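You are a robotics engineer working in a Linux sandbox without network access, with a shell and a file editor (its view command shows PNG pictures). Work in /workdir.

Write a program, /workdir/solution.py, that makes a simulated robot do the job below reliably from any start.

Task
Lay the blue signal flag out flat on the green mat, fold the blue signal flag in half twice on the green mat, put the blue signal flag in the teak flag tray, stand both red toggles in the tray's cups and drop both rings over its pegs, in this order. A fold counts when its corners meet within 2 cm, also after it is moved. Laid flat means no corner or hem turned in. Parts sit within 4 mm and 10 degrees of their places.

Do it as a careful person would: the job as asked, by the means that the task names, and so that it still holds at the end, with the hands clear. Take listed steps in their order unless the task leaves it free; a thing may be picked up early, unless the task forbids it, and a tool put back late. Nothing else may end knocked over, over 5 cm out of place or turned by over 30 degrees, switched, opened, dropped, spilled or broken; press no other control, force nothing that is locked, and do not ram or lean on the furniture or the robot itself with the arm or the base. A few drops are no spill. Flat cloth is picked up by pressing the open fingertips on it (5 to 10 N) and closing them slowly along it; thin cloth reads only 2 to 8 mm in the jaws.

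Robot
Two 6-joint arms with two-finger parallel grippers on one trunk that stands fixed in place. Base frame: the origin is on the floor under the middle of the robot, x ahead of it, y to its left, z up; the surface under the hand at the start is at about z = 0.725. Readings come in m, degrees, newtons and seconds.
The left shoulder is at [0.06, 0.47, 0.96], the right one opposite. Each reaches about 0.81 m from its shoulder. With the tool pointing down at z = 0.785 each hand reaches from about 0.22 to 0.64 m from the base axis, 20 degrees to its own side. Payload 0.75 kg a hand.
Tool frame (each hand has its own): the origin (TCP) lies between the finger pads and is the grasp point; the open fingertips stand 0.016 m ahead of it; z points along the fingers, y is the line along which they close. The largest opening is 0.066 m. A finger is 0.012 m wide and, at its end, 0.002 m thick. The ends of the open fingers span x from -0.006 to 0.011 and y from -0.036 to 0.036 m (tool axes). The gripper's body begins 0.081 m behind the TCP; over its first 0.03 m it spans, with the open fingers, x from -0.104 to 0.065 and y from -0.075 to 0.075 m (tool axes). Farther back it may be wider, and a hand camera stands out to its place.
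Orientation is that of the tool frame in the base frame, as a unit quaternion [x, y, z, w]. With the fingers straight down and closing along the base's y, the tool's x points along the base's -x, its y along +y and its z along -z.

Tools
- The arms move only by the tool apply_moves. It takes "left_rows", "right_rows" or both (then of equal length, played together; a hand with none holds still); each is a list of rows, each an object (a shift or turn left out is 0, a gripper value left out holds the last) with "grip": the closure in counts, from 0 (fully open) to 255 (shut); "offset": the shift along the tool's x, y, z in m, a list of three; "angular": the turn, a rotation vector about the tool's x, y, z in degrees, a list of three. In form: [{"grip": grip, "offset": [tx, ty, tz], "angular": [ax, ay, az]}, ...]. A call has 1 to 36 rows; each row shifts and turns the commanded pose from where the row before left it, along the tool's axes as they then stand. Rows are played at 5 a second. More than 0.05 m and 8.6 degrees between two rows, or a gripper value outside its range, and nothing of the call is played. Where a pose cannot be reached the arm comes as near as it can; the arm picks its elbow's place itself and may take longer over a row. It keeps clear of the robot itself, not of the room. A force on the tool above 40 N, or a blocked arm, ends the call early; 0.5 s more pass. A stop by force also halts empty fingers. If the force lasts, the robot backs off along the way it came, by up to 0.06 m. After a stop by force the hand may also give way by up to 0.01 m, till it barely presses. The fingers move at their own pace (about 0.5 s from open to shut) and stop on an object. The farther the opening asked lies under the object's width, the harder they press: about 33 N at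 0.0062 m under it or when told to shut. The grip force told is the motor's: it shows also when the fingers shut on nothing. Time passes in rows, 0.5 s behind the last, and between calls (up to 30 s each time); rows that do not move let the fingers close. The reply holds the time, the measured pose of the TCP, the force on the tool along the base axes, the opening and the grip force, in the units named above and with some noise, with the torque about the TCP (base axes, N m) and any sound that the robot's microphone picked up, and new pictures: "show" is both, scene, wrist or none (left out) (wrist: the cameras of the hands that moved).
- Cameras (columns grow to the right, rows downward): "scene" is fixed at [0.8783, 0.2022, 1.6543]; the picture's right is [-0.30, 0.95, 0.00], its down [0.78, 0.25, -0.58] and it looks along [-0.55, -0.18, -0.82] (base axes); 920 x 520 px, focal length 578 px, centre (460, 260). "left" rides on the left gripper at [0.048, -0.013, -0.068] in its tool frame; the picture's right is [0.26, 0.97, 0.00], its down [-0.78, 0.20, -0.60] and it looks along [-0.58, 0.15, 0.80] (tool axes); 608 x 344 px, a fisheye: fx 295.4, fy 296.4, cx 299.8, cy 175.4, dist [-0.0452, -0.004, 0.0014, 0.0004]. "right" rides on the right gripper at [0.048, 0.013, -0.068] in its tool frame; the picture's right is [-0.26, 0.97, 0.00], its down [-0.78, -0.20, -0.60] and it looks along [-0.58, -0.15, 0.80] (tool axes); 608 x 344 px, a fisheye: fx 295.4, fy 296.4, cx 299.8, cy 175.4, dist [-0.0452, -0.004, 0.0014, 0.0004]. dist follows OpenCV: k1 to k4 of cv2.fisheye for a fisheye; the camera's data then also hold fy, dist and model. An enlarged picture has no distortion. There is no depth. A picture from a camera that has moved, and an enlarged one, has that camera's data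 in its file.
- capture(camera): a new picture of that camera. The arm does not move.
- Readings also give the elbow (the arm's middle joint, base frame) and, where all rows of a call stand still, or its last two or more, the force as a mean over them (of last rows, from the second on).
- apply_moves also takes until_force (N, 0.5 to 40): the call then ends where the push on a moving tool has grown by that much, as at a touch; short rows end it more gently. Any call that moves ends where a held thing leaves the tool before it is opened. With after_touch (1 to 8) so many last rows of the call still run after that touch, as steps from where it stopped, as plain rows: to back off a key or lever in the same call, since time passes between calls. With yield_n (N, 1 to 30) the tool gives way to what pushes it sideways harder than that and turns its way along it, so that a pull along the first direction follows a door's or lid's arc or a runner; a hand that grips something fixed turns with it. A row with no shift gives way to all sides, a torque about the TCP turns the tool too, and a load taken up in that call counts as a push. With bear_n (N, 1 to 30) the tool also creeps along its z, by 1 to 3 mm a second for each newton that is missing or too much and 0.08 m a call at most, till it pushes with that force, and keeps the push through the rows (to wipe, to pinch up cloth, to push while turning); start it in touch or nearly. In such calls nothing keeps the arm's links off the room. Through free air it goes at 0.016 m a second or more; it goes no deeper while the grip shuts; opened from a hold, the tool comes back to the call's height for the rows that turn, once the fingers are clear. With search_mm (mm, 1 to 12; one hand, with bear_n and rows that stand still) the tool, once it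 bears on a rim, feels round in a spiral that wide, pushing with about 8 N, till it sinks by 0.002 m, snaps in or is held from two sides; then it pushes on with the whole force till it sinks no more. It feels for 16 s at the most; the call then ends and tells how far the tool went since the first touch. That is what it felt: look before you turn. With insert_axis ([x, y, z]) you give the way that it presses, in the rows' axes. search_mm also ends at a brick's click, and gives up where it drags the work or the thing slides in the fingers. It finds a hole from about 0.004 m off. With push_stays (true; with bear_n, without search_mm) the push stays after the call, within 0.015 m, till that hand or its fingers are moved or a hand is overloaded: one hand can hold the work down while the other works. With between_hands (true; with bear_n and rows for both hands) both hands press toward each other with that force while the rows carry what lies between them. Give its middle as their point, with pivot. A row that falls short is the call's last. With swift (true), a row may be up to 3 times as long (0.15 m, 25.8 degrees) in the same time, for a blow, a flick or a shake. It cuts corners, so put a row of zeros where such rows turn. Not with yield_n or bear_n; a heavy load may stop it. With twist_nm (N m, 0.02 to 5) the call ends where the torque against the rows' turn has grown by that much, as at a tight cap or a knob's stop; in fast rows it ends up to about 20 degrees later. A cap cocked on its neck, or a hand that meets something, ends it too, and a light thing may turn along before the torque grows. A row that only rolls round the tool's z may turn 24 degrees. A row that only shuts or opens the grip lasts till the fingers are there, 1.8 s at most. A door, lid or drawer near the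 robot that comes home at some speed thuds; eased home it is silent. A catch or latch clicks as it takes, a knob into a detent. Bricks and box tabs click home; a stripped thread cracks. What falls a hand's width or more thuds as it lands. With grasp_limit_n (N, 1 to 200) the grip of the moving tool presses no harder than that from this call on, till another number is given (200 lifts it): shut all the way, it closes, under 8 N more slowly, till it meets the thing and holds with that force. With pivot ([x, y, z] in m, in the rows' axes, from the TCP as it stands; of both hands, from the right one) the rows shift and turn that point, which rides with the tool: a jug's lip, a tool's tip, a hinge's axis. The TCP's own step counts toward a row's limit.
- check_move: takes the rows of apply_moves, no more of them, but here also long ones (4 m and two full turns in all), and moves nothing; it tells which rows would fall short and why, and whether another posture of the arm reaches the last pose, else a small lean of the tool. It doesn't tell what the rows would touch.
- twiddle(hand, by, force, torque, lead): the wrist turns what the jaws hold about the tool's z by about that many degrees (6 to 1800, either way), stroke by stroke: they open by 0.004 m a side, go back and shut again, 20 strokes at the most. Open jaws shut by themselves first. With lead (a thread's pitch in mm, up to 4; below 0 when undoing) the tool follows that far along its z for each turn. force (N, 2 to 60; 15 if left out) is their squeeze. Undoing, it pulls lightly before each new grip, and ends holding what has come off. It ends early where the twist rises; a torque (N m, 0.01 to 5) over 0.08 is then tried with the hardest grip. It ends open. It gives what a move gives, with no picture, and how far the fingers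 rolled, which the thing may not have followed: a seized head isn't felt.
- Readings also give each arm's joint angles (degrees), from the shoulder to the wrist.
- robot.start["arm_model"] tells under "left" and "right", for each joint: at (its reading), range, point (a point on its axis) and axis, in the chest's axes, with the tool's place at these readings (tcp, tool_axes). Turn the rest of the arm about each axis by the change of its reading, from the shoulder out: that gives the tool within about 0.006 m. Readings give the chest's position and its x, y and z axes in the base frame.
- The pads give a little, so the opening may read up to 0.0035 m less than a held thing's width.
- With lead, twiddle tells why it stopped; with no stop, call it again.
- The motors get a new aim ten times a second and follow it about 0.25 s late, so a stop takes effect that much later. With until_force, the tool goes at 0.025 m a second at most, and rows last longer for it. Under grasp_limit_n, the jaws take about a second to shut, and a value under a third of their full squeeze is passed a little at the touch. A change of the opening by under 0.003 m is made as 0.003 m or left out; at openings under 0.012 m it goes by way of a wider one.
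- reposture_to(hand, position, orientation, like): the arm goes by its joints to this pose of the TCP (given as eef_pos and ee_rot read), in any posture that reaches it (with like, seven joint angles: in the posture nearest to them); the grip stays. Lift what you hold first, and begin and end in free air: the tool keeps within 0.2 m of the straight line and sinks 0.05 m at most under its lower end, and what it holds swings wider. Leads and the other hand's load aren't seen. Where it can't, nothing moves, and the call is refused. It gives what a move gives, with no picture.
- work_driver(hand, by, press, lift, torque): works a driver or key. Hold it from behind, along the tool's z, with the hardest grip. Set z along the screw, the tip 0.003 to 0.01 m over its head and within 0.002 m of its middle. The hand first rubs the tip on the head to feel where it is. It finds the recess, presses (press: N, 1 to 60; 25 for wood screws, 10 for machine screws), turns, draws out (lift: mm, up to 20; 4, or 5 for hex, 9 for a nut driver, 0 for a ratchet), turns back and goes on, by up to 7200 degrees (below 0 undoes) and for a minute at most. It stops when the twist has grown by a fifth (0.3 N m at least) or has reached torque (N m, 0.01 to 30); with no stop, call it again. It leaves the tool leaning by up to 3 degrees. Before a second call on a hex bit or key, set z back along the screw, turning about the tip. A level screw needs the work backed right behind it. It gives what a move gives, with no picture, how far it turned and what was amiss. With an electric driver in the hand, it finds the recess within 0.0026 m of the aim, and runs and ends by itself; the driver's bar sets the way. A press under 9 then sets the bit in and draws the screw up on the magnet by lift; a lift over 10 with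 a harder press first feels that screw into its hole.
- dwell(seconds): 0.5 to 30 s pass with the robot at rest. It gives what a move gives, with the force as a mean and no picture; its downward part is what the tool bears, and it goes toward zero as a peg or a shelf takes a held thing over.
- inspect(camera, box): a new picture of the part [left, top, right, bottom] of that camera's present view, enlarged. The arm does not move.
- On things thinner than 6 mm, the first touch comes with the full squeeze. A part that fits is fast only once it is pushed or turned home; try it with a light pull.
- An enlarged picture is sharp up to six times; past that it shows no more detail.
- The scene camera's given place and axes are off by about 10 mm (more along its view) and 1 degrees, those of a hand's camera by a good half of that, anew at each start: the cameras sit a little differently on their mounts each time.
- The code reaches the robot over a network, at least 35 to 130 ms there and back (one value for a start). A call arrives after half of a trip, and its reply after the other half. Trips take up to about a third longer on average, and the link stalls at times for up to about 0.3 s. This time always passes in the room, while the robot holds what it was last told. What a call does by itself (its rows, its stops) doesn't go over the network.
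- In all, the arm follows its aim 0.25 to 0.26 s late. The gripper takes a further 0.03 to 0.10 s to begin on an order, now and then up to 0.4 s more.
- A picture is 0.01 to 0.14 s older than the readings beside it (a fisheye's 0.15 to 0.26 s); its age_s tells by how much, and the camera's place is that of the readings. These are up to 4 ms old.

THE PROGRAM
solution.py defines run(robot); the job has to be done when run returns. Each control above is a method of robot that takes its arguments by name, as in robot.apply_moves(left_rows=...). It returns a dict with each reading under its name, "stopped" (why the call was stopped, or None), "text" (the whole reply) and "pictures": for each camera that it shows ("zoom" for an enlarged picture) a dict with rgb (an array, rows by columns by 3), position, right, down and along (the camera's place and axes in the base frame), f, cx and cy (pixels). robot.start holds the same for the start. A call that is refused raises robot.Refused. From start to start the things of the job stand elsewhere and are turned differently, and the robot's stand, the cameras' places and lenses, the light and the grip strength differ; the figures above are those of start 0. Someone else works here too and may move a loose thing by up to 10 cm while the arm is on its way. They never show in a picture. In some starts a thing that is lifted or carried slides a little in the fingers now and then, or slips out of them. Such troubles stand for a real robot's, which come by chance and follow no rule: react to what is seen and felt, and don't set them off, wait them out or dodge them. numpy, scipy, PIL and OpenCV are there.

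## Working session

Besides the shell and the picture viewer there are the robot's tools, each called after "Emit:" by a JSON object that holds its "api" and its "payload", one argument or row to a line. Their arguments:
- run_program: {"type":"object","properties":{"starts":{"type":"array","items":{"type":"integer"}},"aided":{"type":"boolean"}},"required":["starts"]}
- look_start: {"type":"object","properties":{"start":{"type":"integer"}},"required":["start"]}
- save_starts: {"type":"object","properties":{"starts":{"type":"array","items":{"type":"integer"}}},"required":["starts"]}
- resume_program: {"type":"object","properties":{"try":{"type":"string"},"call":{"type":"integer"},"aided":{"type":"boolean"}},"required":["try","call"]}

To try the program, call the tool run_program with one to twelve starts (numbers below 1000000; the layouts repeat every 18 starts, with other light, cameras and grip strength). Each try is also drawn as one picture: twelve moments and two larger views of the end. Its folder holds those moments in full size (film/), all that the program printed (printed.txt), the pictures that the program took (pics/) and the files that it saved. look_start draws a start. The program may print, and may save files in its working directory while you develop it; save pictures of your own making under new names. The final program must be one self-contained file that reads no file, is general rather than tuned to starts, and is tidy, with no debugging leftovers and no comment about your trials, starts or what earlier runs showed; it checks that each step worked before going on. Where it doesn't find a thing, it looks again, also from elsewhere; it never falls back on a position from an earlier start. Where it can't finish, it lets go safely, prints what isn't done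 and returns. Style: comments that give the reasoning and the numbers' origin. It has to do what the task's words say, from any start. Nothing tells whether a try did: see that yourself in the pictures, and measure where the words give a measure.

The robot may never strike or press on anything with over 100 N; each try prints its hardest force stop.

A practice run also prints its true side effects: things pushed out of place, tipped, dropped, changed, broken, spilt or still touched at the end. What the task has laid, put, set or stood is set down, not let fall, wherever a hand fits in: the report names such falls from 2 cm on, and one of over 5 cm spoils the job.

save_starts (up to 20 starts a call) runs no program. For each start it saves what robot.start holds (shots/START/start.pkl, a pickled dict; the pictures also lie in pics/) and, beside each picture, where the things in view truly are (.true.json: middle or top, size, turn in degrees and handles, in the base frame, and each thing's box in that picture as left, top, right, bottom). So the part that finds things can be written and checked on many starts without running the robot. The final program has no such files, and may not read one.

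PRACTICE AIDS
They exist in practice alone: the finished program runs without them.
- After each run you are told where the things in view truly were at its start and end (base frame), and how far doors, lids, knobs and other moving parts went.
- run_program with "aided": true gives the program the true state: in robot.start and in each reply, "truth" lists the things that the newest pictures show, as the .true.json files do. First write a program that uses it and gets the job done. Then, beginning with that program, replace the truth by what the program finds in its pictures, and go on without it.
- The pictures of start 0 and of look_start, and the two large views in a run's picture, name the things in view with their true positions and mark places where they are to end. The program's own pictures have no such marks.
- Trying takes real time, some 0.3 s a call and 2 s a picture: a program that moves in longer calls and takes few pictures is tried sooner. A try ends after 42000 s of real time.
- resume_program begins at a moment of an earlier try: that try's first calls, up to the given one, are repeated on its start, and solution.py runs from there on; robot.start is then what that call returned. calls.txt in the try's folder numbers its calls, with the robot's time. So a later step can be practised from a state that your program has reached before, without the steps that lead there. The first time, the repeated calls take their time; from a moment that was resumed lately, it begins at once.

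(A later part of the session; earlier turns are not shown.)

```bash
cd /workdir; for s in 0 18 36 54 72 90 108 126 144 162 180 198; do echo == $s; grep -E "mode|REL (1down|1shut|1up|1at68|1laid|1open|1see|1pat|msdown|mssee)" runs/020_start$s/log.txt | sed 's/   REL //; s/, /,/g; s/ open.*//' | cut -c1-170; done
```

```text
== 0
mode (25,8,0.5,10,6,'A',0) (28,8,1.2,10,8,'A')
1down    t20 l[560,188,0]w33.8 r[559,-167,-1]w33.6 C [271,202,0] [270,-172,12] [568,-177,0] [567,203,4] d03 296 d12 298 MAX 482
1shut    t26 l[558,187,0]w1.1 r[558,-166,0]w0.0 C [295,210,0] [286,-165,12] [556,-175,0] [558,195,3] d03 263 d12 270 MAX 465
1up      t28 l[544,192,32]w0.9 r[545,-171,32]w0.0 C [285,203,0] [296,-171,12] [564,-164,0] [544,200,35] d03 261 d12 268 MAX 461
1down    t40 l[547,193,0]w39.1 r[549,-164,-1]w39.0 C [296,208,0] [293,-167,12] [561,-170,0] [561,198,6] d03 265 d12 268 MAX 462
1shut    t47 l[548,196,0]w1.7 r[548,-168,-1]w1.7 C [321,208,0] [320,-168,11] [546,-169,0] [549,196,5] d03 228 d12 226 MAX 439
1up      t48 l[536,190,42]w1.7 r[539,-161,38]w1.7 C [321,211,0] [317,-165,11] [537,-162,39] [536,190,47] d03 221 d12 222 MAX 433
1at68    t53 l[388,207,52]w1.7 r[384,-148,50]w1.5 C [332,219,0] [340,-152,14] [385,-147,46] [386,209,56] d03 78 d12 55 MAX 373
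1laid    t56 l[367,211,6]w1.7 r[374,-142,5]w1.5 C [327,222,0] [344,-155,5] [376,-141,1] [365,214,11] d03 40 d12 35 MAX 377
1open    t58 l[377,214,9]w21.7 r[383,-146,8]w21.9 C [327,222,0] [344,-157,4] [379,-143,9] [366,215,11] d03 41 d12 38 MAX 379
1see     t61 l[329,218,57]w21.7 r[340,-154,57]w21.9 C [328,222,0] [340,-157,3] [364,-148,8] [359,215,5] d03 32 d12 26 MAX 379
1pat     t68 l[367,209,30]w5.3 r[368,-146,31]w5.9 C [327,219,0] [338,-159,2] [360,-151,6] [355,214,3] d03 29 d12 24 MAX 378
== 18
mode (25,15,0.2,0,12,'B',0) (28,8,1.2,0,14,'B')
1down    t22 l[567,162,0]w34.2 r[562,-166,-2]w34.2 C [275,197,0] [272,-178,11] [572,-180,0] [573,183,5] d03 298 d12 300 MAX 480
1shut    t28 l[564,160,0]w1.4 r[562,-165,-2]w1.7 C [296,199,0] [288,-176,10] [561,-179,2] [565,170,15] d03 271 d12 273 MAX 462
1up      t30 l[551,164,30]w1.4 r[550,-164,32]w1.7 C [290,199,0] [279,-171,9] [549,-177,36] [552,174,45] d03 267 d12 271 MAX 458
1at68    t35 l[324,184,54]w1.3 r[327,-151,52]w1.7 C [271,202,0] [290,-166,11] [325,-163,54] [318,195,67] d03 82 d12 56 MAX 373
1laid    t37 l[301,187,12]w1.3 r[318,-151,12]w1.7 C [268,207,0] [294,-170,5] [317,-163,15] [298,197,27] d03 42 d12 26 MAX 378
1open    t39 l[307,190,13]w12.3 r[325,-151,13]w11.8 C [268,207,0] [295,-171,4] [321,-162,20] [300,204,26] d03 41 d12 32 MAX 379
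1see     t42 l[272,198,55]w12.3 r[294,-161,53]w11.8 C [268,207,0] [295,-170,5] [304,-163,3] [282,196,2] d03 18 d12 12 MAX 378
== 36
mode (32,8,0.5,0,6,'C','on') (28,16,1.8,10,8,'C')
1down    t21 l[557,187,0]w40.9 r[562,-171,-1]w40.9 C [269,197,0] [271,-177,11] [571,-179,0] [566,199,8] d03 297 d12 300 MAX 482
1shut    t29 l[554,185,0]w1.7 r[559,-172,-1]w1.7 C [286,197,0] [289,-178,11] [557,-178,1] [555,194,0] d03 269 d12 268 MAX 463
1up      t30 l[542,189,32]w1.7 r[548,-171,31]w1.7 C [288,201,0] [286,-173,9] [547,-176,32] [543,198,32] d03 257 d12 262 MAX 459
1at68    t35 l[336,191,49]w1.7 r[336,-162,50]w1.7 C [282,201,0] [290,-168,12] [334,-165,50] [337,200,50] d03 74 d12 58 MAX 373
1laid    t37 l[335,193,7]w1.7 r[342,-159,6]w1.7 C [283,203,0] [291,-171,9] [341,-162,6] [336,202,7] d03 53 d12 51 MAX 376
1open    t39 l[349,199,11]w33.6 r[356,-163,11]w33.6 C [285,209,0] [289,-169,7] [342,-159,13] [339,203,14] d03 56 d12 54 MAX 378
1see     t42 l[285,205,57]w33.6 r[291,-166,57]w33.6 C [285,209,0] [289,-169,7] [332,-162,9] [326,204,8] d03 42 d12 44 MAX 378
1pat     t48 l[333,198,33]w5.2 r[340,-154,31]w6.1 C [285,208,0] [288,-170,6] [330,-162,8] [326,204,7] d03 42 d12 43 MAX 378
msdown   t57 l[307,194,1]w36.0 r[313,-154,1]w36.0 C [285,209,0] [287,-171,0] [331,-163,1] [328,205,0] d03 43 d12 45 MAX 380
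mssee    t64 l[292,204,56]w23.5 r[298,-166,55]w24.1 C [289,208,0] [297,-168,4] [323,-162,8] [318,205,7] d03 30 d12 27 MAX 376
== 54
mode (32,15,0.8,10,12,'A',0) (35,8,1.2,10,14,'A')
1down    t21 l[559,179,0]w40.7 r[561,-164,-1]w41.1 C [270,196,0] [271,-178,11] [570,-181,0] [568,197,7] d03 298 d12 299 MAX 482
1shut    t28 l[558,175,0]w1.5 r[559,-164,-1]w1.5 C [289,197,0] [289,-179,11] [558,-180,0] [559,177,16] d03 271 d12 269 MAX 463
1up      t29 l[542,182,29]w1.5 r[549,-167,32]w1.5 C [291,192,0] [296,-179,10] [548,-182,34] [543,184,45] d03 256 d12 253 MAX 455
1at68    t34 l[338,178,51]w1.5 r[344,-161,51]w1.5 C [286,193,0] [297,-177,11] [343,-175,50] [332,182,64] d03 80 d12 60 MAX 376
1laid    t36 l[323,178,11]w1.5 r[333,-161,11]w1.5 C [284,193,0] [299,-179,8] [333,-175,11] [317,182,24] d03 42 d12 34 MAX 372
1open    t37 l[334,179,14]w22.2 r[344,-162,15]w21.5 C [284,193,0] [302,-180,10] [339,-175,17] [326,185,19] d03 47 d12 38 MAX 374
1see     t41 l[284,184,55]w22.2 r[300,-175,56]w21.5 C [284,193,0] [302,-183,4] [329,-177,10] [307,184,4] d03 25 d12 28 MAX 376
1pat     t47 l[315,176,30]w5.9 r[334,-171,30]w5.6 C [281,197,0] [300,-181,4] [326,-174,10] [305,187,4] d03 26 d12 28 MAX 378
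== 72
mode (18,8,0.5,10,12,'C',0) (22,8,1.2,10,14,'B')
1down    t20 l[565,184,0]w27.0 r[568,-175,-1]w27.0 C [272,194,0] [274,-180,12] [573,-182,0] [570,195,2] d03 298 d12 299 MAX 482
1shut    t25 l[564,184,0]w1.1 r[567,-174,-1]w1.5 C [293,196,0] [293,-178,12] [566,-180,2] [566,193,1] d03 273 d12 273 MAX 465
1up      t26 l[554,184,32]w0.8 r[555,-174,31]w1.5 C [292,196,0] [291,-179,9] [554,-180,34] [556,193,32] d03 266 d12 264 MAX 460
1down    t39 l[558,185,0]w38.4 r[552,-178,-1]w40.3 C [298,198,0] [298,-177,11] [569,-178,4] [570,195,6] d03 272 d12 271 MAX 464
1shut    t46 l[557,187,0]w1.5 r[551,-180,-1]w0.0 C [315,193,0] [326,-183,12] [557,-178,4] [559,191,4] d03 244 d12 231 MAX 443
1up      t47 l[548,184,39]w1.5 r[542,-172,43]w0.0 C [308,192,0] [317,-182,12] [553,-176,4] [550,188,43] d03 246 d12 236 MAX 442
1at68    t55 l[362,187,51]w39.5 r[367,-172,51]w39.1 C [310,194,0] [317,-181,11] [553,-177,4] [561,192,9] d03 251 d12 236 MAX 446
1laid    t57 l[350,188,11]w39.5 r[356,-172,11]w38.8 C [310,194,0] [317,-185,2] [553,-177,4] [561,192,9] d03 251 d12 236 MAX 449
1open    t60 l[365,186,18]w33.4 r[372,-174,17]w35.7 C [310,194,0] [316,-183,8] [553,-177,4] [561,192,9] d03 251 d12 237 MAX 448
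1see     t62 l[310,192,56]w33.4 r[316,-179,57]w35.7 C [310,194,0] [316,-182,10] [553,-177,4] [561,192,9] d03 251 d12 237 MAX 447
1pat     t74 l[563,184,21]w6.1 r[561,-169,29]w5.3 C [310,194,0] [317,-182,10] [555,-177,3] [562,192,9] d03 252 d12 238 MAX 447
== 90
mode (18,15,0.5,0,6,'B','stop') (35,16,0.7,0,8,'A')
1down    t23 l[569,176,-2]w27.5 r[566,-167,-1]w27.2 C [271,196,0] [271,-175,13] [570,-181,1] [570,196,2] d03 299 d12 299 MAX 481
1shut    t27 l[564,178,-1]w1.0 r[564,-165,-1]w1.6 C [281,194,0] [289,-180,12] [562,-178,9] [566,195,5] d03 285 d12 273 MAX 466
1up      t28 l[552,178,28]w0.6 r[555,-167,30]w1.6 C [285,194,0] [288,-179,11] [554,-180,39] [553,195,33] d03 270 d12 267 MAX 462
1down    t40 l[563,174,-1]w38.4 r[561,-167,-1]w39.0 C [295,197,0] [294,-177,12] [573,-179,8] [570,189,15] d03 276 d12 279 MAX 468
1shut    t47 l[560,173,-1]w1.9 r[561,-167,-1]w1.6 C [316,198,0] [316,-177,13] [559,-177,11] [560,187,14] d03 245 d12 243 MAX 447
1up      t48 l[552,172,40]w1.9 r[550,-165,38]w1.6 C [314,200,0] [309,-174,12] [548,-174,50] [552,186,55] d03 245 d12 242 MAX 444
1at68    t53 l[360,187,49]w1.9 r[365,-149,52]w1.6 C [304,204,0] [323,-165,13] [360,-158,61] [353,202,62] d03 79 d12 61 MAX 371
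1laid    t56 l[353,191,5]w1.9 r[372,-148,7]w1.6 C [305,208,0] [323,-166,7] [367,-157,16] [346,206,18] d03 45 d12 46 MAX 374
1open    t57 l[358,193,7]w11.8 r[377,-149,8]w11.5 C [305,208,0] [323,-166,7] [381,-160,8] [356,206,21] d03 55 d12 58 MAX 376
1see     t61 l[305,197,54]w11.8 r[313,-155,53]w11.5 C [306,209,0] [314,-164,7] [369,-160,10] [365,209,13] d03 60 d12 55 MAX 377
1pat     t68 l[371,204,31]w5.4 r[376,-154,32]w6.4 C [304,211,0] [313,-166,7] [370,-161,8] [370,210,10] d03 67 d12 57 MAX 380
msdown   t77 l[319,196,0]w35.5 r[328,-149,0]w35.8 C [304,211,0] [313,-167,4] [370,-161,8] [370,210,10] d03 67 d12 57 MAX 381
mssee    t86 l[295,205,51]w18.9 r[303,-158,52]w18.2 C [297,212,0] [305,-166,2] [360,-161,8] [365,209,9] d03 69 d12 56 MAX 380
== 108
mode (25,25,0.8,10,20,'B',0) (28,16,1.2,0,20,'C')
1down    t20 l[563,167,0]w34.1 r[565,-152,-1]w33.9 C [270,195,0] [274,-179,13] [573,-179,0] [568,194,11] d03 298 d12 299 MAX 481
1shut    t26 l[560,168,0]w0.0 r[561,-152,-1]w0.0 C [291,201,0] [287,-172,11] [561,-176,1] [571,187,7] d03 280 d12 274 MAX 464
1up      t28 l[548,169,31]w0.0 r[547,-155,30]w0.0 C [292,201,0] [283,-172,11] [553,-180,4] [569,189,7] d03 277 d12 270 MAX 462
1down    t41 l[560,165,0]w38.7 r[542,-154,-1]w38.7 C [292,201,0] [283,-172,11] [555,-179,3] [569,187,9] d03 277 d12 272 MAX 462
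1shut    t48 l[558,171,-1]w1.5 r[539,-158,-1]w1.8 C [329,210,0] [298,-162,11] [538,-173,13] [557,186,20] d03 230 d12 240 MAX 437
1up      t49 l[546,165,40]w1.5 r[533,-152,39]w1.8 C [329,208,0] [303,-166,10] [531,-167,53] [546,181,59] d03 226 d12 232 MAX 429
1at68    t54 l[387,180,53]w1.5 r[369,-141,53]w1.8 C [340,208,0] [320,-162,14] [361,-155,63] [378,199,69] d03 79 d12 64 MAX 371
1laid    t58 l[375,181,19]w1.5 r[357,-140,19]w1.8 C [340,208,0] [320,-166,8] [349,-154,30] [367,200,35] d03 45 d12 38 MAX 375
1open    t59 l[383,176,23]w11.4 r[361,-143,19]w11.7 C [341,211,0] [321,-164,10] [350,-151,29] [370,194,39] d03 51 d12 37 MAX 376
1see     t63 l[343,188,58]w11.4 r[322,-143,57]w11.7 C [341,211,0] [321,-165,7] [336,-152,1] [355,203,11] d03 20 d12 21 MAX 377
1pat     t74 l[356,201,30]w5.1 r[337,-152,30]w5.5 C [339,212,0] [318,-166,6] [333,-153,1] [355,205,1] d03 17 d12 20 MAX 379
== 126
mode (25,8,0.8,0,20,'C',0) (22,16,1.8,0,8,'A')
1down    t26 l[561,186,0]w34.4 r[563,-171,-2]w34.0 C [268,195,0] [271,-178,11] [571,-179,0] [566,198,2] d03 298 d12 300 MAX 481
1shut    t32 l[559,185,0]w0.8 r[563,-172,-1]w1.2 C [287,192,0] [297,-183,11] [561,-179,0] [560,195,3] d03 273 d12 264 MAX 461
1up      t34 l[545,187,31]w0.4 r[550,-173,31]w1.2 C [283,192,0] [289,-182,9] [549,-179,33] [546,197,35] d03 265 d12 261 MAX 459
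1down    t46 l[550,188,0]w39.2 r[552,-170,-2]w39.2 C [291,193,0] [297,-180,11] [561,-178,0] [560,193,9] d03 269 d12 264 MAX 459
1shut    t53 l[549,189,0]w1.6 r[551,-172,-2]w1.6 C [309,192,0] [319,-183,11] [549,-175,2] [550,192,10] d03 241 d12 230 MAX 440
1up      t55 l[537,190,36]w1.6 r[541,-171,41]w1.6 C [312,195,0] [316,-179,10] [539,-174,44] [538,193,46] d03 231 d12 226 MAX 435
1at68    t60 l[365,187,51]w1.6 r[369,-168,52]w1.6 C [318,195,0] [322,-176,11] [366,-170,55] [362,191,60] d03 75 d12 63 MAX 372
1laid    t62 l[355,188,20]w1.6 r[358,-167,20]w1.6 C [318,196,0] [322,-177,10] [355,-169,23] [353,192,29] d03 46 d12 36 MAX 373
1open    t64 l[370,189,26]w33.6 r[373,-170,26]w33.6 C [319,196,0] [323,-178,9] [345,-171,9] [371,196,16] d03 54 d12 23 MAX 377
1see     t67 l[321,191,57]w33.6 r[323,-174,56]w33.6 C [319,196,0] [323,-178,9] [345,-171,9] [371,196,16] d03 54 d12 23 MAX 377
1pat     t78 l[376,191,33]w5.2 r[351,-162,30]w6.4 C [319,197,0] [321,-180,7] [342,-171,4] [372,197,13] d03 55 d12 23 MAX 380
== 144
mode (32,25,0.2,10,6,'B','on') (35,8,1.8,0,20,'B')
1down    t22 l[561,164,0]w41.4 r[555,-158,-1]w41.0 C [270,196,0] [269,-180,10] [566,-184,0] [568,191,10] d03 298 d12 297 MAX 482
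1shut    t30 l[558,166,0]w1.4 r[554,-156,-1]w1.8 C [303,203,0] [295,-172,11] [552,-180,0] [570,190,0] d03 267 d12 257 MAX 457
1up      t31 l[546,166,30]w1.4 r[540,-159,32]w1.8 C [302,201,0] [293,-173,11] [538,-183,34] [555,192,32] d03 255 d12 246 MAX 452
1at68    t36 l[346,174,52]w1.4 r[347,-147,50]w1.8 C [295,201,0] [301,-171,10] [345,-170,50] [356,199,56] d03 83 d12 59 MAX 378
1laid    t38 l[348,176,5]w1.4 r[353,-145,6]w1.8 C [295,202,0] [302,-173,9] [352,-169,6] [357,201,10] d03 63 d12 50 MAX 378
1open    t39 l[353,179,7]w11.5 r[359,-146,8]w11.9 C [297,204,0] [301,-173,8] [359,-168,2] [361,203,15] d03 66 d12 59 MAX 381
1see     t43 l[299,185,57]w11.5 r[294,-151,55]w11.9 C [298,205,0] [293,-172,6] [322,-168,16] [325,199,14] d03 31 d12 31 MAX 377
1pat     t54 l[332,196,31]w5.4 r[325,-166,30]w5.8 C [299,205,0] [292,-173,8] [314,-169,6] [322,198,2] d03 24 d12 22 MAX 378
msdown   t62 l[321,190,0]w36.4 r[316,-156,0]w35.3 C [299,205,0] [291,-174,0] [311,-169,4] [322,198,7] d03 25 d12 21 MAX 379
mssee    t70 l[305,186,55]w23.4 r[301,-148,56]w24.5 C [302,205,0] [298,-170,6] [306,-166,6] [313,201,4] d03 12 d12 9 MAX 375
== 162
mode (25,15,0.5,5,6,'A',0) (28,8,0.7,10,8,'B')
1down    t22 l[563,158,-1]w33.2 r[564,-165,-2]w34.1 C [271,193,0] [271,-182,13] [570,-181,0] [569,179,5] d03 298 d12 299 MAX 479
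1shut    t29 l[560,158,-1]w1.5 r[562,-166,-2]w1.5 C [305,199,0] [293,-173,12] [560,-182,2] [562,167,16] d03 259 d12 267 MAX 458
1up      t31 l[550,161,30]w1.3 r[550,-166,31]w1.5 C [294,196,0] [286,-178,12] [548,-181,35] [552,171,46] d03 263 d12 263 MAX 456
1at68    t37 l[330,179,52]w1.1 r[333,-157,53]w1.5 C [282,198,0] [295,-170,15] [331,-172,55] [326,190,66] d03 80 d12 54 MAX 377
1laid    t39 l[313,183,6]w1.1 r[323,-154,6]w1.5 C [282,200,0] [295,-174,8] [321,-169,9] [310,193,20] d03 35 d12 26 MAX 374
1open    t41 l[322,186,9]w21.6 r[333,-156,9]w21.8 C [282,200,0] [296,-173,11] [321,-169,13] [309,197,19] d03 33 d12 25 MAX 373
1see     t44 l[282,193,54]w21.6 r[297,-164,55]w21.8 C [282,200,0] [296,-174,8] [311,-169,12] [298,197,4] d03 17 d12 16 MAX 374
1pat     t51 l[305,194,31]w5.3 r[317,-161,30]w5.7 C [282,201,0] [296,-176,6] [310,-170,4] [298,197,3] d03 17 d12 15 MAX 377
== 180
mode (38,10,0.5,10,12,'A',0) (28,25,1.2,10,14,'A')
1down    t19 l[557,182,-1]w46.7 r[556,-169,-1]w46.7 C [269,195,0] [270,-178,12] [570,-181,0] [566,197,6] d03 297 d12 300 MAX 482
1shut    t27 l[553,180,-1]w1.6 r[556,-170,-1]w1.6 C [289,190,0] [299,-185,11] [555,-179,1] [554,190,1] d03 265 d12 256 MAX 455
1up      t28 l[538,185,30]w1.6 r[540,-171,33]w1.6 C [295,193,0] [299,-181,10] [539,-180,34] [539,195,31] d03 246 d12 241 MAX 447
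1at68    t33 l[348,182,50]w1.6 r[355,-168,48]w1.6 C [289,193,0] [302,-177,12] [354,-176,48] [349,194,51] d03 79 d12 63 MAX 378
1laid    t36 l[333,187,10]w1.6 r[346,-167,11]w1.6 C [285,196,0] [303,-180,8] [345,-175,11] [333,199,11] d03 49 d12 42 MAX 380
1open    t38 l[343,186,16]w22.4 r[354,-165,15]w21.6 C [286,198,0] [304,-178,9] [347,-165,15] [344,197,8] d03 59 d12 45 MAX 377
1see     t41 l[287,193,56]w22.4 r[304,-172,57]w21.6 C [286,198,0] [304,-179,7] [335,-169,11] [332,199,8] d03 47 d12 33 MAX 379
1pat     t49 l[342,190,32]w5.4 r[344,-164,31]w5.9 C [285,198,0] [304,-180,7] [334,-170,9] [331,199,8] d03 47 d12 32 MAX 380
== 198
mode (22,10,1.1,10,12,'B','stop') (35,16,1.5,20,14,'C')
1down    t25 l[569,182,0]w30.7 r[565,-169,-1]w30.6 C [273,198,0] [271,-173,14] [570,-180,0] [571,199,3] d03 298 d12 299 MAX 481
1shut    t31 l[570,187,0]w0.6 r[564,-170,-1]w0.0 C [299,203,0] [294,-171,14] [563,-178,0] [572,199,11] d03 273 d12 269 MAX 464
1up      t32 l[557,184,33]w0.4 r[552,-170,34]w0.0 C [289,203,0] [301,-170,12] [570,-158,1] [558,195,44] d03 273 d12 269 MAX 457
1down    t44 l[553,199,0]w39.6 r[558,-151,-1]w38.8 C [294,207,0] [300,-167,13] [568,-161,2] [565,208,11] d03 271 d12 268 MAX 459
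1shut    t52 l[553,201,0]w1.6 r[557,-152,-1]w1.8 C [312,210,0] [317,-165,14] [556,-159,1] [554,205,13] d03 242 d12 239 MAX 442
1up      t53 l[541,195,42]w1.6 r[549,-151,40]w1.8 C [304,201,0] [316,-173,10] [548,-156,42] [543,198,55] d03 245 d12 235 MAX 437
1at68    t59 l[352,190,49]w1.5 r[365,-160,54]w1.6 C [306,199,0] [313,-173,13] [363,-165,54] [348,195,61] d03 74 d12 65 MAX 373
1laid    t62 l[359,189,11]w1.5 r[364,-162,11]w1.6 C [306,199,0] [315,-177,7] [363,-167,12] [355,194,23] d03 54 d12 49 MAX 376
1open    t63 l[363,194,13]w11.6 r[369,-164,11]w11.7 C [307,199,0] [315,-176,10] [368,-165,12] [367,194,21] d03 64 d12 54 MAX 375
1see     t67 l[308,194,57]w11.6 r[315,-173,57]w11.7 C [306,199,0] [315,-177,7] [357,-168,11] [365,193,19] d03 62 d12 43 MAX 376
1pat     t77 l[373,185,28]w5.3 r[361,-162,32]w5.9 C [307,200,0] [313,-177,7] [354,-168,8] [366,193,18] d03 62 d12 42 MAX 377
msdown   t88 l[310,191,0]w36.0 r[329,-162,0]w35.5 C [307,201,0] [313,-178,4] [352,-169,1] [363,193,20] d03 60 d12 40 MAX 379
mssee    t97 l[301,194,53]w17.9 r[321,-170,56]w17.8 C [301,198,0] [321,-175,5] [342,-170,7] [352,190,20] d03 55 d12 22 MAX 374
```

```bash
cd /workdir; ls runs/020_start54 | head -50; cat dev/mont.py; python3 dev/mont.py 4 450 runs/020_start54/s0[1-9]*.jpg runs/020_start54/s1[0-6]*.jpg
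```

```text
calls.txt
film
film.png
log.txt
pics
printed.txt
s01_1w41l.jpg
s02_1w29l.jpg
s03_1w23l.jpg
s04_1w17l.jpg
s05_1shutl.jpg
s06_1shutr.jpg
s07_1upl.jpg
s08_1upr.jpg
s09_1at68l.jpg
s10_1at68r.jpg
s11_1laidl.jpg
s12_1laidr.jpg
s13_1openl.jpg
s14_1seel.jpg
s15_1seer.jpg
s16_1see.jpg
s17_2w53l.jpg
s18_2w41l.jpg
s19_2w35l.jpg
s20_2w29l.jpg
s21_2w23l.jpg
s22_2w17l.jpg
s23_2shutl.jpg
s24_2upl.jpg
s25_2upr.jpg
s26_2apexr.jpg
s27_2at72l.jpg
s28_2at72r.jpg
s29_2laidl.jpg
s30_2laidr.jpg
s31_2openl.jpg
s32_2seel.jpg
s33_2seer.jpg
s34_2see.jpg
s35_2patl.jpg
solution.py
views.pkl
import sys, cv2, numpy as np
def mont(ims, cols=2, w=None, out='/workdir/dev/m.png', labels=None):
    ims=[cv2.imread(i) if isinstance(i,str) else i for i in ims]
    w=w or max(i.shape[1] for i in ims)
    ims=[cv2.resize(i,(w,int(i.shape[0]*w/i.shape[1])),interpolation=cv2.INTER_AREA if w<i.shape[1] else cv2.INTER_CUBIC) for i in ims]
    if labels:
        for i,l in zip(ims,labels): cv2.putText(i,str(l),(4,16),0,0.5,(0,0,0),3); cv2.putText(i,str(l),(4,16),0,0.5,(0,255,255),1)
    rows=[]
    for k in range(0,len(ims),cols):
        r=ims[k:k+cols]; h=max(i.shape[0] for i in r)
        r=[np.pad(i,((0,h-i.shape[0]),(0,0),(0,0))) for i in r]
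        r+= [np.zeros_like(r[0])]*(cols-len(r))
        rows.append(np.hstack(r))
    cv2.imwrite(out,np.vstack(rows))
if __name__=='__main__':
    import os
    mont(sys.argv[3:],int(sys.argv[1]),int(sys.argv[2]),labels=[os.path.basename(a)[:-4] for a in sys.argv[3:]])
```

View /workdir/dev/m.png

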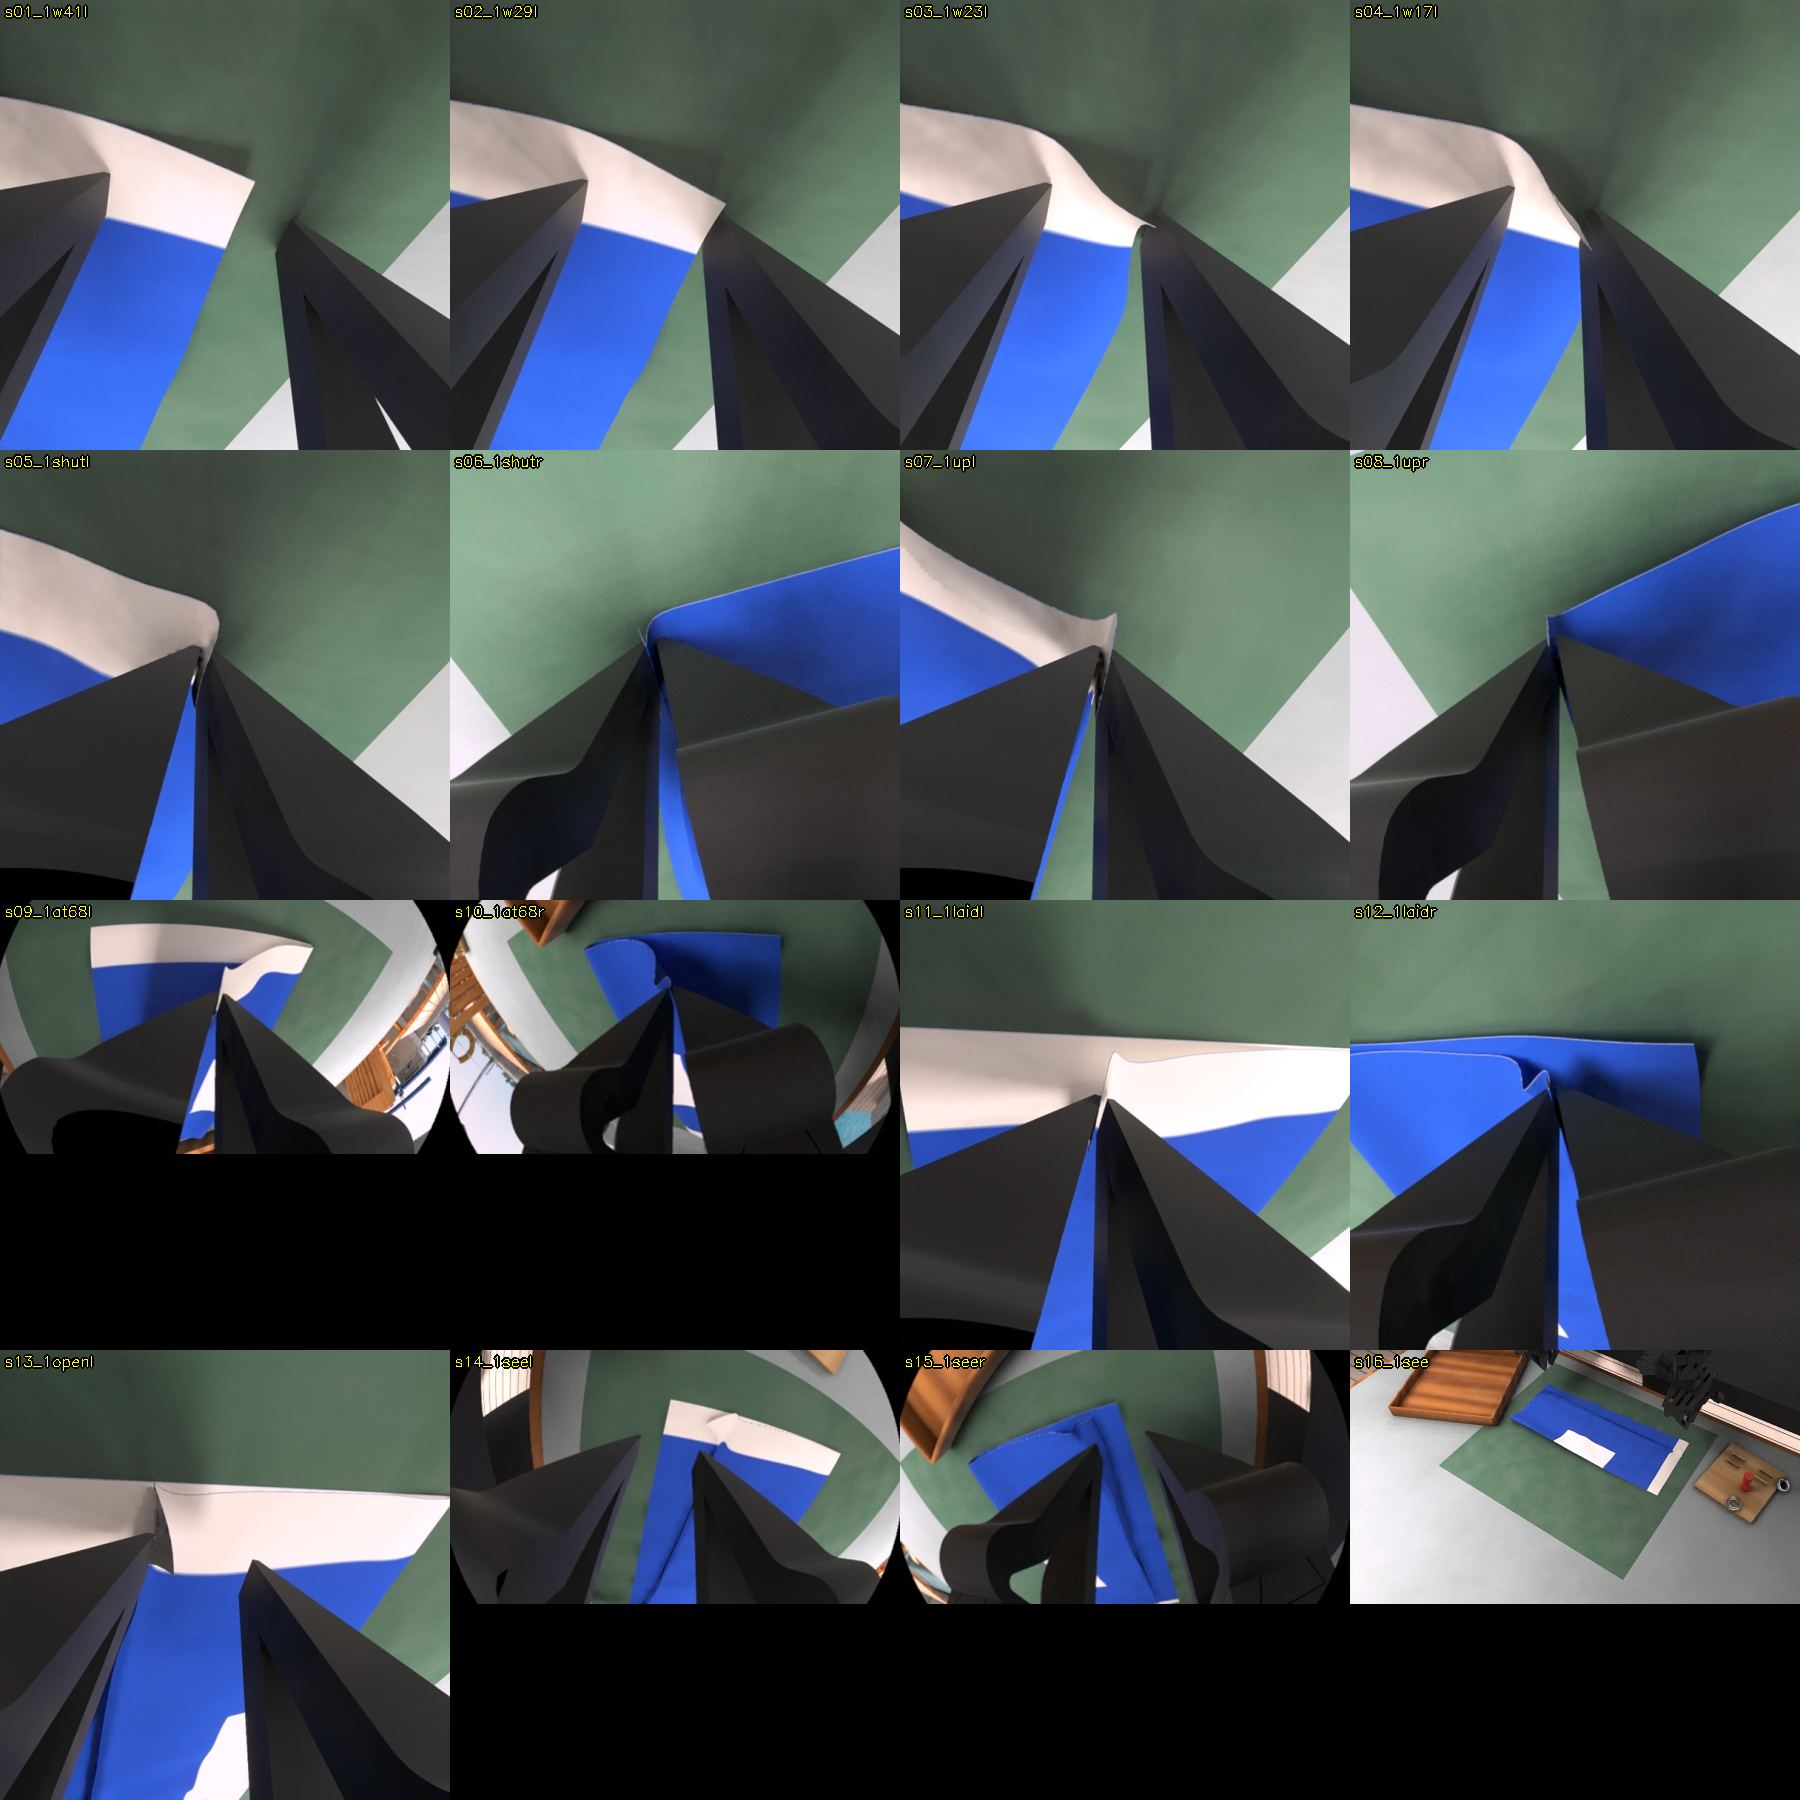

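```bash
cd /workdir; for s in 0 18 36 54 90 108 126 144 162 180 198; do echo == $s; grep -E "mode|REL (2down|2shut|2up|2laid|2see|2pat)" runs/020_start$s/log.txt | sed 's/   REL //; s/, /,/g; s/ open.*//; s/d03.*MAX/M/' | cut -c1-150; done; for s in 36 144; do grep -E "REL ms" runs/020_start$s/log.txt | sed 's/   REL //; s/, /,/g; s/ open.*//'; done
```

```text
== 0
mode (25,8,0.5,10,6,'A',0) (28,8,1.2,10,8,'A')
2down    t78 l[362,208,1]w41.2 C [327,219,0] [338,-159,3] [360,-151,6] [356,214,1] M 378
2shut    t86 l[359,206,1]w2.5 C [333,207,10] [334,-140,2] [356,-133,6] [355,206,2] M 347
2up      t88 l[362,195,48]w2.1 C [323,218,2] [333,-135,2] [354,-128,7] [358,196,49] M 353
2down    t100 l[364,181,2]w50.7 C [324,213,3] [333,-139,2] [352,-130,7] [356,188,1] M 352
2shut    t109 l[362,182,1]w2.3 C [336,200,13] [317,-107,2] [335,-99,6] [360,182,3] M 308
2up      t111 l[364,171,46]w2.3 C [322,204,16] [318,-105,2] [335,-97,6] [362,172,47] M 309
2laid    t131 l[316,-46,134]w65.9 C [323,206,13] [318,-105,2] [335,-97,6] [363,191,2] M 311
2see     t141 l[316,-97,125]w22.0 C [323,206,13] [318,-105,2] [335,-97,6] [363,191,2] M 311
2pat     t153 l[332,209,42]w6.1 C [325,207,10] [318,-105,2] [335,-97,6] [363,191,2] M 312
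== 18
mode (25,15,0.2,0,12,'B',0) (28,8,1.2,0,14,'B')
2down    t52 l[291,190,0]w45.9 C [268,207,0] [295,-170,5] [304,-162,3] [283,196,4] M 378
2shut    t61 l[291,190,0]w1.8 C [269,190,3] [283,-145,5] [295,-138,3] [284,192,15] M 337
2up      t62 l[290,182,49]w1.7 C [269,182,51] [284,-142,5] [296,-134,3] [284,183,64] M 330
2laid    t74 l[284,36,10]w1.8 C [262,37,12] [264,-3,7] [280,4,5] [276,32,23] M 40
2see     t79 l[266,-9,52]w11.8 C [258,31,11] [264,-3,6] [280,4,4] [276,8,21] M 36
2pat     t89 l[285,13,43]w5.5 C [258,33,11] [264,-3,6] [280,4,4] [279,8,15] M 37
== 36
mode (32,8,0.5,0,6,'C','on') (28,16,1.8,10,8,'C')
2down    t77 l[335,198,2]w39.4 C [289,208,0] [297,-168,4] [323,-162,8] [318,206,7] M 376
2shut    t87 l[333,204,2]w1.7 C [310,221,24] [291,-141,4] [318,-136,8] [319,206,9] M 363
2up      t89 l[332,187,46]w1.7 C [305,198,67] [291,-139,4] [318,-133,8] [318,188,54] M 343
2laid    t99 l[322,32,7]w1.7 C [306,33,2] [287,-2,5] [315,3,6] [309,27,12] M 40
2see     t104 l[294,-7,47]w33.6 C [304,54,7] [286,0,5] [314,5,7] [313,29,14] M 57
2pat     t114 l[322,33,45]w5.2 C [307,51,5] [287,0,5] [315,4,7] [316,31,11] M 55
== 54
mode (32,15,0.8,10,12,'A',0) (35,8,1.2,10,14,'A')
2down    t57 l[313,178,1]w52.9 C [281,197,0] [300,-181,4] [326,-174,10] [305,187,4] M 378
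2shut    t66 l[310,176,1]w2.2 C [296,191,1] [288,-157,4] [320,-152,9] [302,177,13] M 348
2up      t67 l[311,168,48]w1.9 C [298,184,47] [288,-151,4] [320,-147,9] [304,169,60] M 338
2laid    t79 l[303,42,8]w1.9 C [278,51,10] [271,-5,5] [308,-1,11] [296,38,19] M 60
2see     t84 l[281,-11,54]w21.5 C [279,41,15] [269,0,5] [305,2,11] [299,29,14] M 47
2pat     t93 l[286,45,44]w5.9 C [282,43,11] [269,0,5] [305,2,11] [299,27,13] M 47
== 90
mode (18,15,0.5,0,6,'B','stop') (35,16,0.7,0,8,'A')
2down    t98 l[380,196,-1]w46.1 C [297,212,0] [305,-166,2] [361,-161,8] [364,210,9] M 381
2shut    t105 l[376,196,0]w5.8 C [302,231,3] [308,-145,2] [364,-139,8] [372,210,9] M 376
2up      t107 l[380,187,46]w1.6 C [303,239,0] [309,-138,2] [365,-133,8] [375,201,56] M 377
2down    t116 l[393,213,-1]w50.6 C [305,239,0] [308,-138,2] [363,-134,9] [377,220,7] M 378
2shut    t124 l[393,211,0]w6.4 C [309,256,0] [312,-120,2] [367,-115,9] [381,233,9] M 376
2up      t126 l[391,202,46]w1.6 C [313,250,52] [311,-115,2] [367,-110,9] [379,212,60] M 368
2laid    t138 l[365,35,35]w1.6 C [276,41,7] [295,6,3] [347,-4,12] [348,28,47] M 84
2see     t144 l[315,-19,60]w22.1 C [269,32,9] [291,1,3] [344,-11,9] [347,-17,17] M 92
2pat     t153 l[351,-11,26]w6.1 C [268,41,8] [288,9,3] [342,-7,3] [341,-15,0] M 92
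== 108
mode (25,25,0.8,10,20,'B',0) (28,16,1.2,0,20,'C')
2down    t86 l[372,198,-1]w41.6 C [339,213,0] [318,-165,7] [334,-152,1] [353,205,2] M 379
2shut    t94 l[373,201,0]w2.4 C [353,204,15] [314,-139,7] [330,-127,1] [356,203,11] M 345
2up      t96 l[369,192,46]w2.2 C [345,198,58] [314,-134,7] [330,-121,1] [354,192,58] M 337
2laid    t109 l[359,4,105]w2.0 C [331,-7,104] [321,-18,5] [340,-9,1] [343,-1,116] M 115
2see     t116 l[321,-16,32]w34.1 C [325,66,12] [321,-18,4] [339,-9,1] [335,44,4] M 84
2pat     t127 l[320,83,35]w6.4 C [323,68,10] [318,-17,4] [337,-8,1] [333,46,4] M 85
== 126
mode (25,8,0.8,0,20,'C',0) (22,16,1.8,0,8,'A')
2down    t88 l[389,188,1]w32.0 C [319,197,0] [321,-180,7] [342,-171,4] [372,197,13] M 380
2shut    t96 l[389,191,0]w2.0 C [336,214,28] [322,-157,7] [343,-149,5] [367,211,16] M 372
2up      t98 l[385,179,44]w1.6 C [329,181,72] [323,-155,6] [344,-146,4] [359,181,68] M 344
2laid    t111 l[350,2,74]w1.6 C [339,-30,39] [323,-11,4] [347,-5,4] [333,-24,66] M 66
2see     t119 l[331,-20,56]w22.4 C [316,-35,0] [323,-11,0] [348,-5,3] [321,-35,7] M 44
== 144
mode (32,25,0.2,10,6,'B','on') (35,8,1.8,0,20,'B')
2down    t79 l[322,190,0]w46.4 C [302,205,0] [298,-170,6] [306,-166,6] [314,200,6] M 375
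2shut    t91 l[322,194,0]w2.9 C [303,196,1] [293,-136,6] [303,-135,7] [322,194,13] M 332
2up      t93 l[319,181,47]w2.2 C [300,183,49] [294,-133,7] [305,-131,7] [320,181,60] M 320
2laid    t104 l[305,45,14]w2.2 C [287,43,20] [296,-6,7] [306,-3,7] [306,39,26] M 51
2see     t108 l[295,-17,55]w11.5 C [286,33,8] [295,-6,8] [306,-3,7] [303,27,5] M 41
== 162
mode (25,15,0.5,5,6,'A',0) (28,8,0.7,10,8,'B')
2down    t65 l[306,189,1]w40.0 C [282,200,0] [296,-176,6] [310,-171,4] [298,197,3] M 376
2shut    t73 l[304,189,1]w1.8 C [282,190,0] [285,-157,7] [302,-153,4] [303,189,11] M 347
2up      t75 l[304,180,45]w1.8 C [282,181,44] [286,-155,7] [303,-150,4] [303,181,55] M 340
2laid    t87 l[295,35,6]w1.8 C [273,37,5] [276,-5,8] [291,1,5] [294,31,16] M 42
2see     t92 l[279,-21,53]w11.9 C [278,22,10] [277,-13,7] [292,-7,4] [302,18,11] M 40
2pat     t102 l[310,19,45]w5.5 C [279,20,12] [277,-13,6] [292,-7,4] [324,8,3] M 52
== 180
mode (38,10,0.5,10,12,'A',0) (28,25,1.2,10,14,'A')
2down    t60 l[356,191,1]w36.5 C [286,197,0] [304,-180,7] [334,-170,9] [331,198,9] M 379
2shut    t66 l[354,187,1]w3.2 C [290,210,0] [303,-166,7] [333,-156,9] [342,203,12] M 376
2up      t68 l[357,178,46]w1.9 C [294,197,60] [303,-162,7] [333,-152,9] [344,193,57] M 363
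2laid    t78 l[334,27,15]w1.6 C [285,201,22] [287,-9,6] [314,-1,12] [322,10,17] M 211
2see     t82 l[297,-20,58]w22.4 C [287,199,23] [287,-8,5] [315,1,11] [324,11,11] M 208
2pat     t94 l[292,202,42]w6.2 C [287,199,17] [287,-8,5] [315,1,11] [324,11,11] M 207
== 198
mode (22,10,1.1,10,12,'B','stop') (35,16,1.5,20,14,'C')
2down    t110 l[369,179,3]w51.7 C [301,198,0] [321,-175,5] [342,-170,7] [353,190,18] M 374
2shut    t124 l[367,183,3]w7.0 C [317,218,7] [320,-146,5] [341,-141,7] [343,180,31] M 364
2up      t126 l[367,170,46]w2.0 C [314,203,43] [318,-143,5] [339,-138,7] [348,169,73] M 348
2laid    t136 l[349,29,13]w2.0 C [287,50,18] [308,-13,4] [329,-11,6] [310,17,37] M 75
2see     t141 l[312,-14,46]w33.5 C [288,35,42] [308,-7,4] [329,-6,6] [303,4,25] M 68
2pat     t152 l[291,40,42]w5.2 C [282,33,18] [308,-7,4] [329,-6,6] [303,0,19] M 62
msdown   t57 l[307,194,1]w36.0 r[313,-154,1]w36.0 C [285,209,0] [287,-171,0] [331,-163,1] [328,205,0] d03 43 d12 45 MAX 380
ms0.036  t58 l[307,194,1]w36.0 r[313,-154,1]w36.0 C [285,209,0] [287,-171,0] [331,-163,1] [328,204,0] d03 43 d12 45 MAX 380
ms0.03   t60 l[308,194,0]w29.9 r[312,-155,0]w29.6 C [289,209,0] [294,-171,0] [328,-163,0] [325,205,1] d03 36 d12 35 MAX 380
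ms0.024  t61 l[307,195,0]w23.5 r[313,-155,0]w24.1 C [292,210,0] [299,-172,0] [325,-163,0] [322,205,0] d03 30 d12 28 MAX 382
mssee    t64 l[292,204,56]w23.5 r[298,-166,55]w24.1 C [289,208,0] [297,-168,4] [323,-162,8] [318,205,7] d03 30 d12 27 MAX 376
msdown   t62 l[321,190,0]w36.4 r[316,-156,0]w35.3 C [299,205,0] [291,-174,0] [311,-169,4] [322,198,7] d03 25 d12 21 MAX 379
ms0.036  t63 l[320,191,0]w36.4 r[316,-156,0]w35.3 C [298,206,0] [291,-174,0] [309,-168,2] [321,199,7] d03 25 d12 19 MAX 380
ms0.03   t65 l[322,192,0]w30.2 r[315,-155,0]w29.9 C [303,207,0] [294,-174,0] [305,-167,4] [320,200,7] d03 20 d12 14 MAX 381
ms0.024  t66 l[321,193,0]w23.4 r[314,-155,0]w24.1 C [305,207,0] [299,-174,0] [303,-166,4] [315,200,7] d03 14 d12 10 MAX 381
mssee    t70 l[305,186,55]w23.4 r[301,-148,56]w24.5 C [302,205,0] [298,-170,6] [306,-166,6] [313,201,4] d03 12 d12 9 MAX 375
```

```bash
cd /workdir; python3 dev/mont.py 5 360 runs/020_start144/s*_ms*.jpg runs/020_start144/s*_1see[lr].jpg runs/020_start162/s*_2*l.jpg; ls runs/020_start162/s*_2*l.jpg | wc -l
```

```text
11
```

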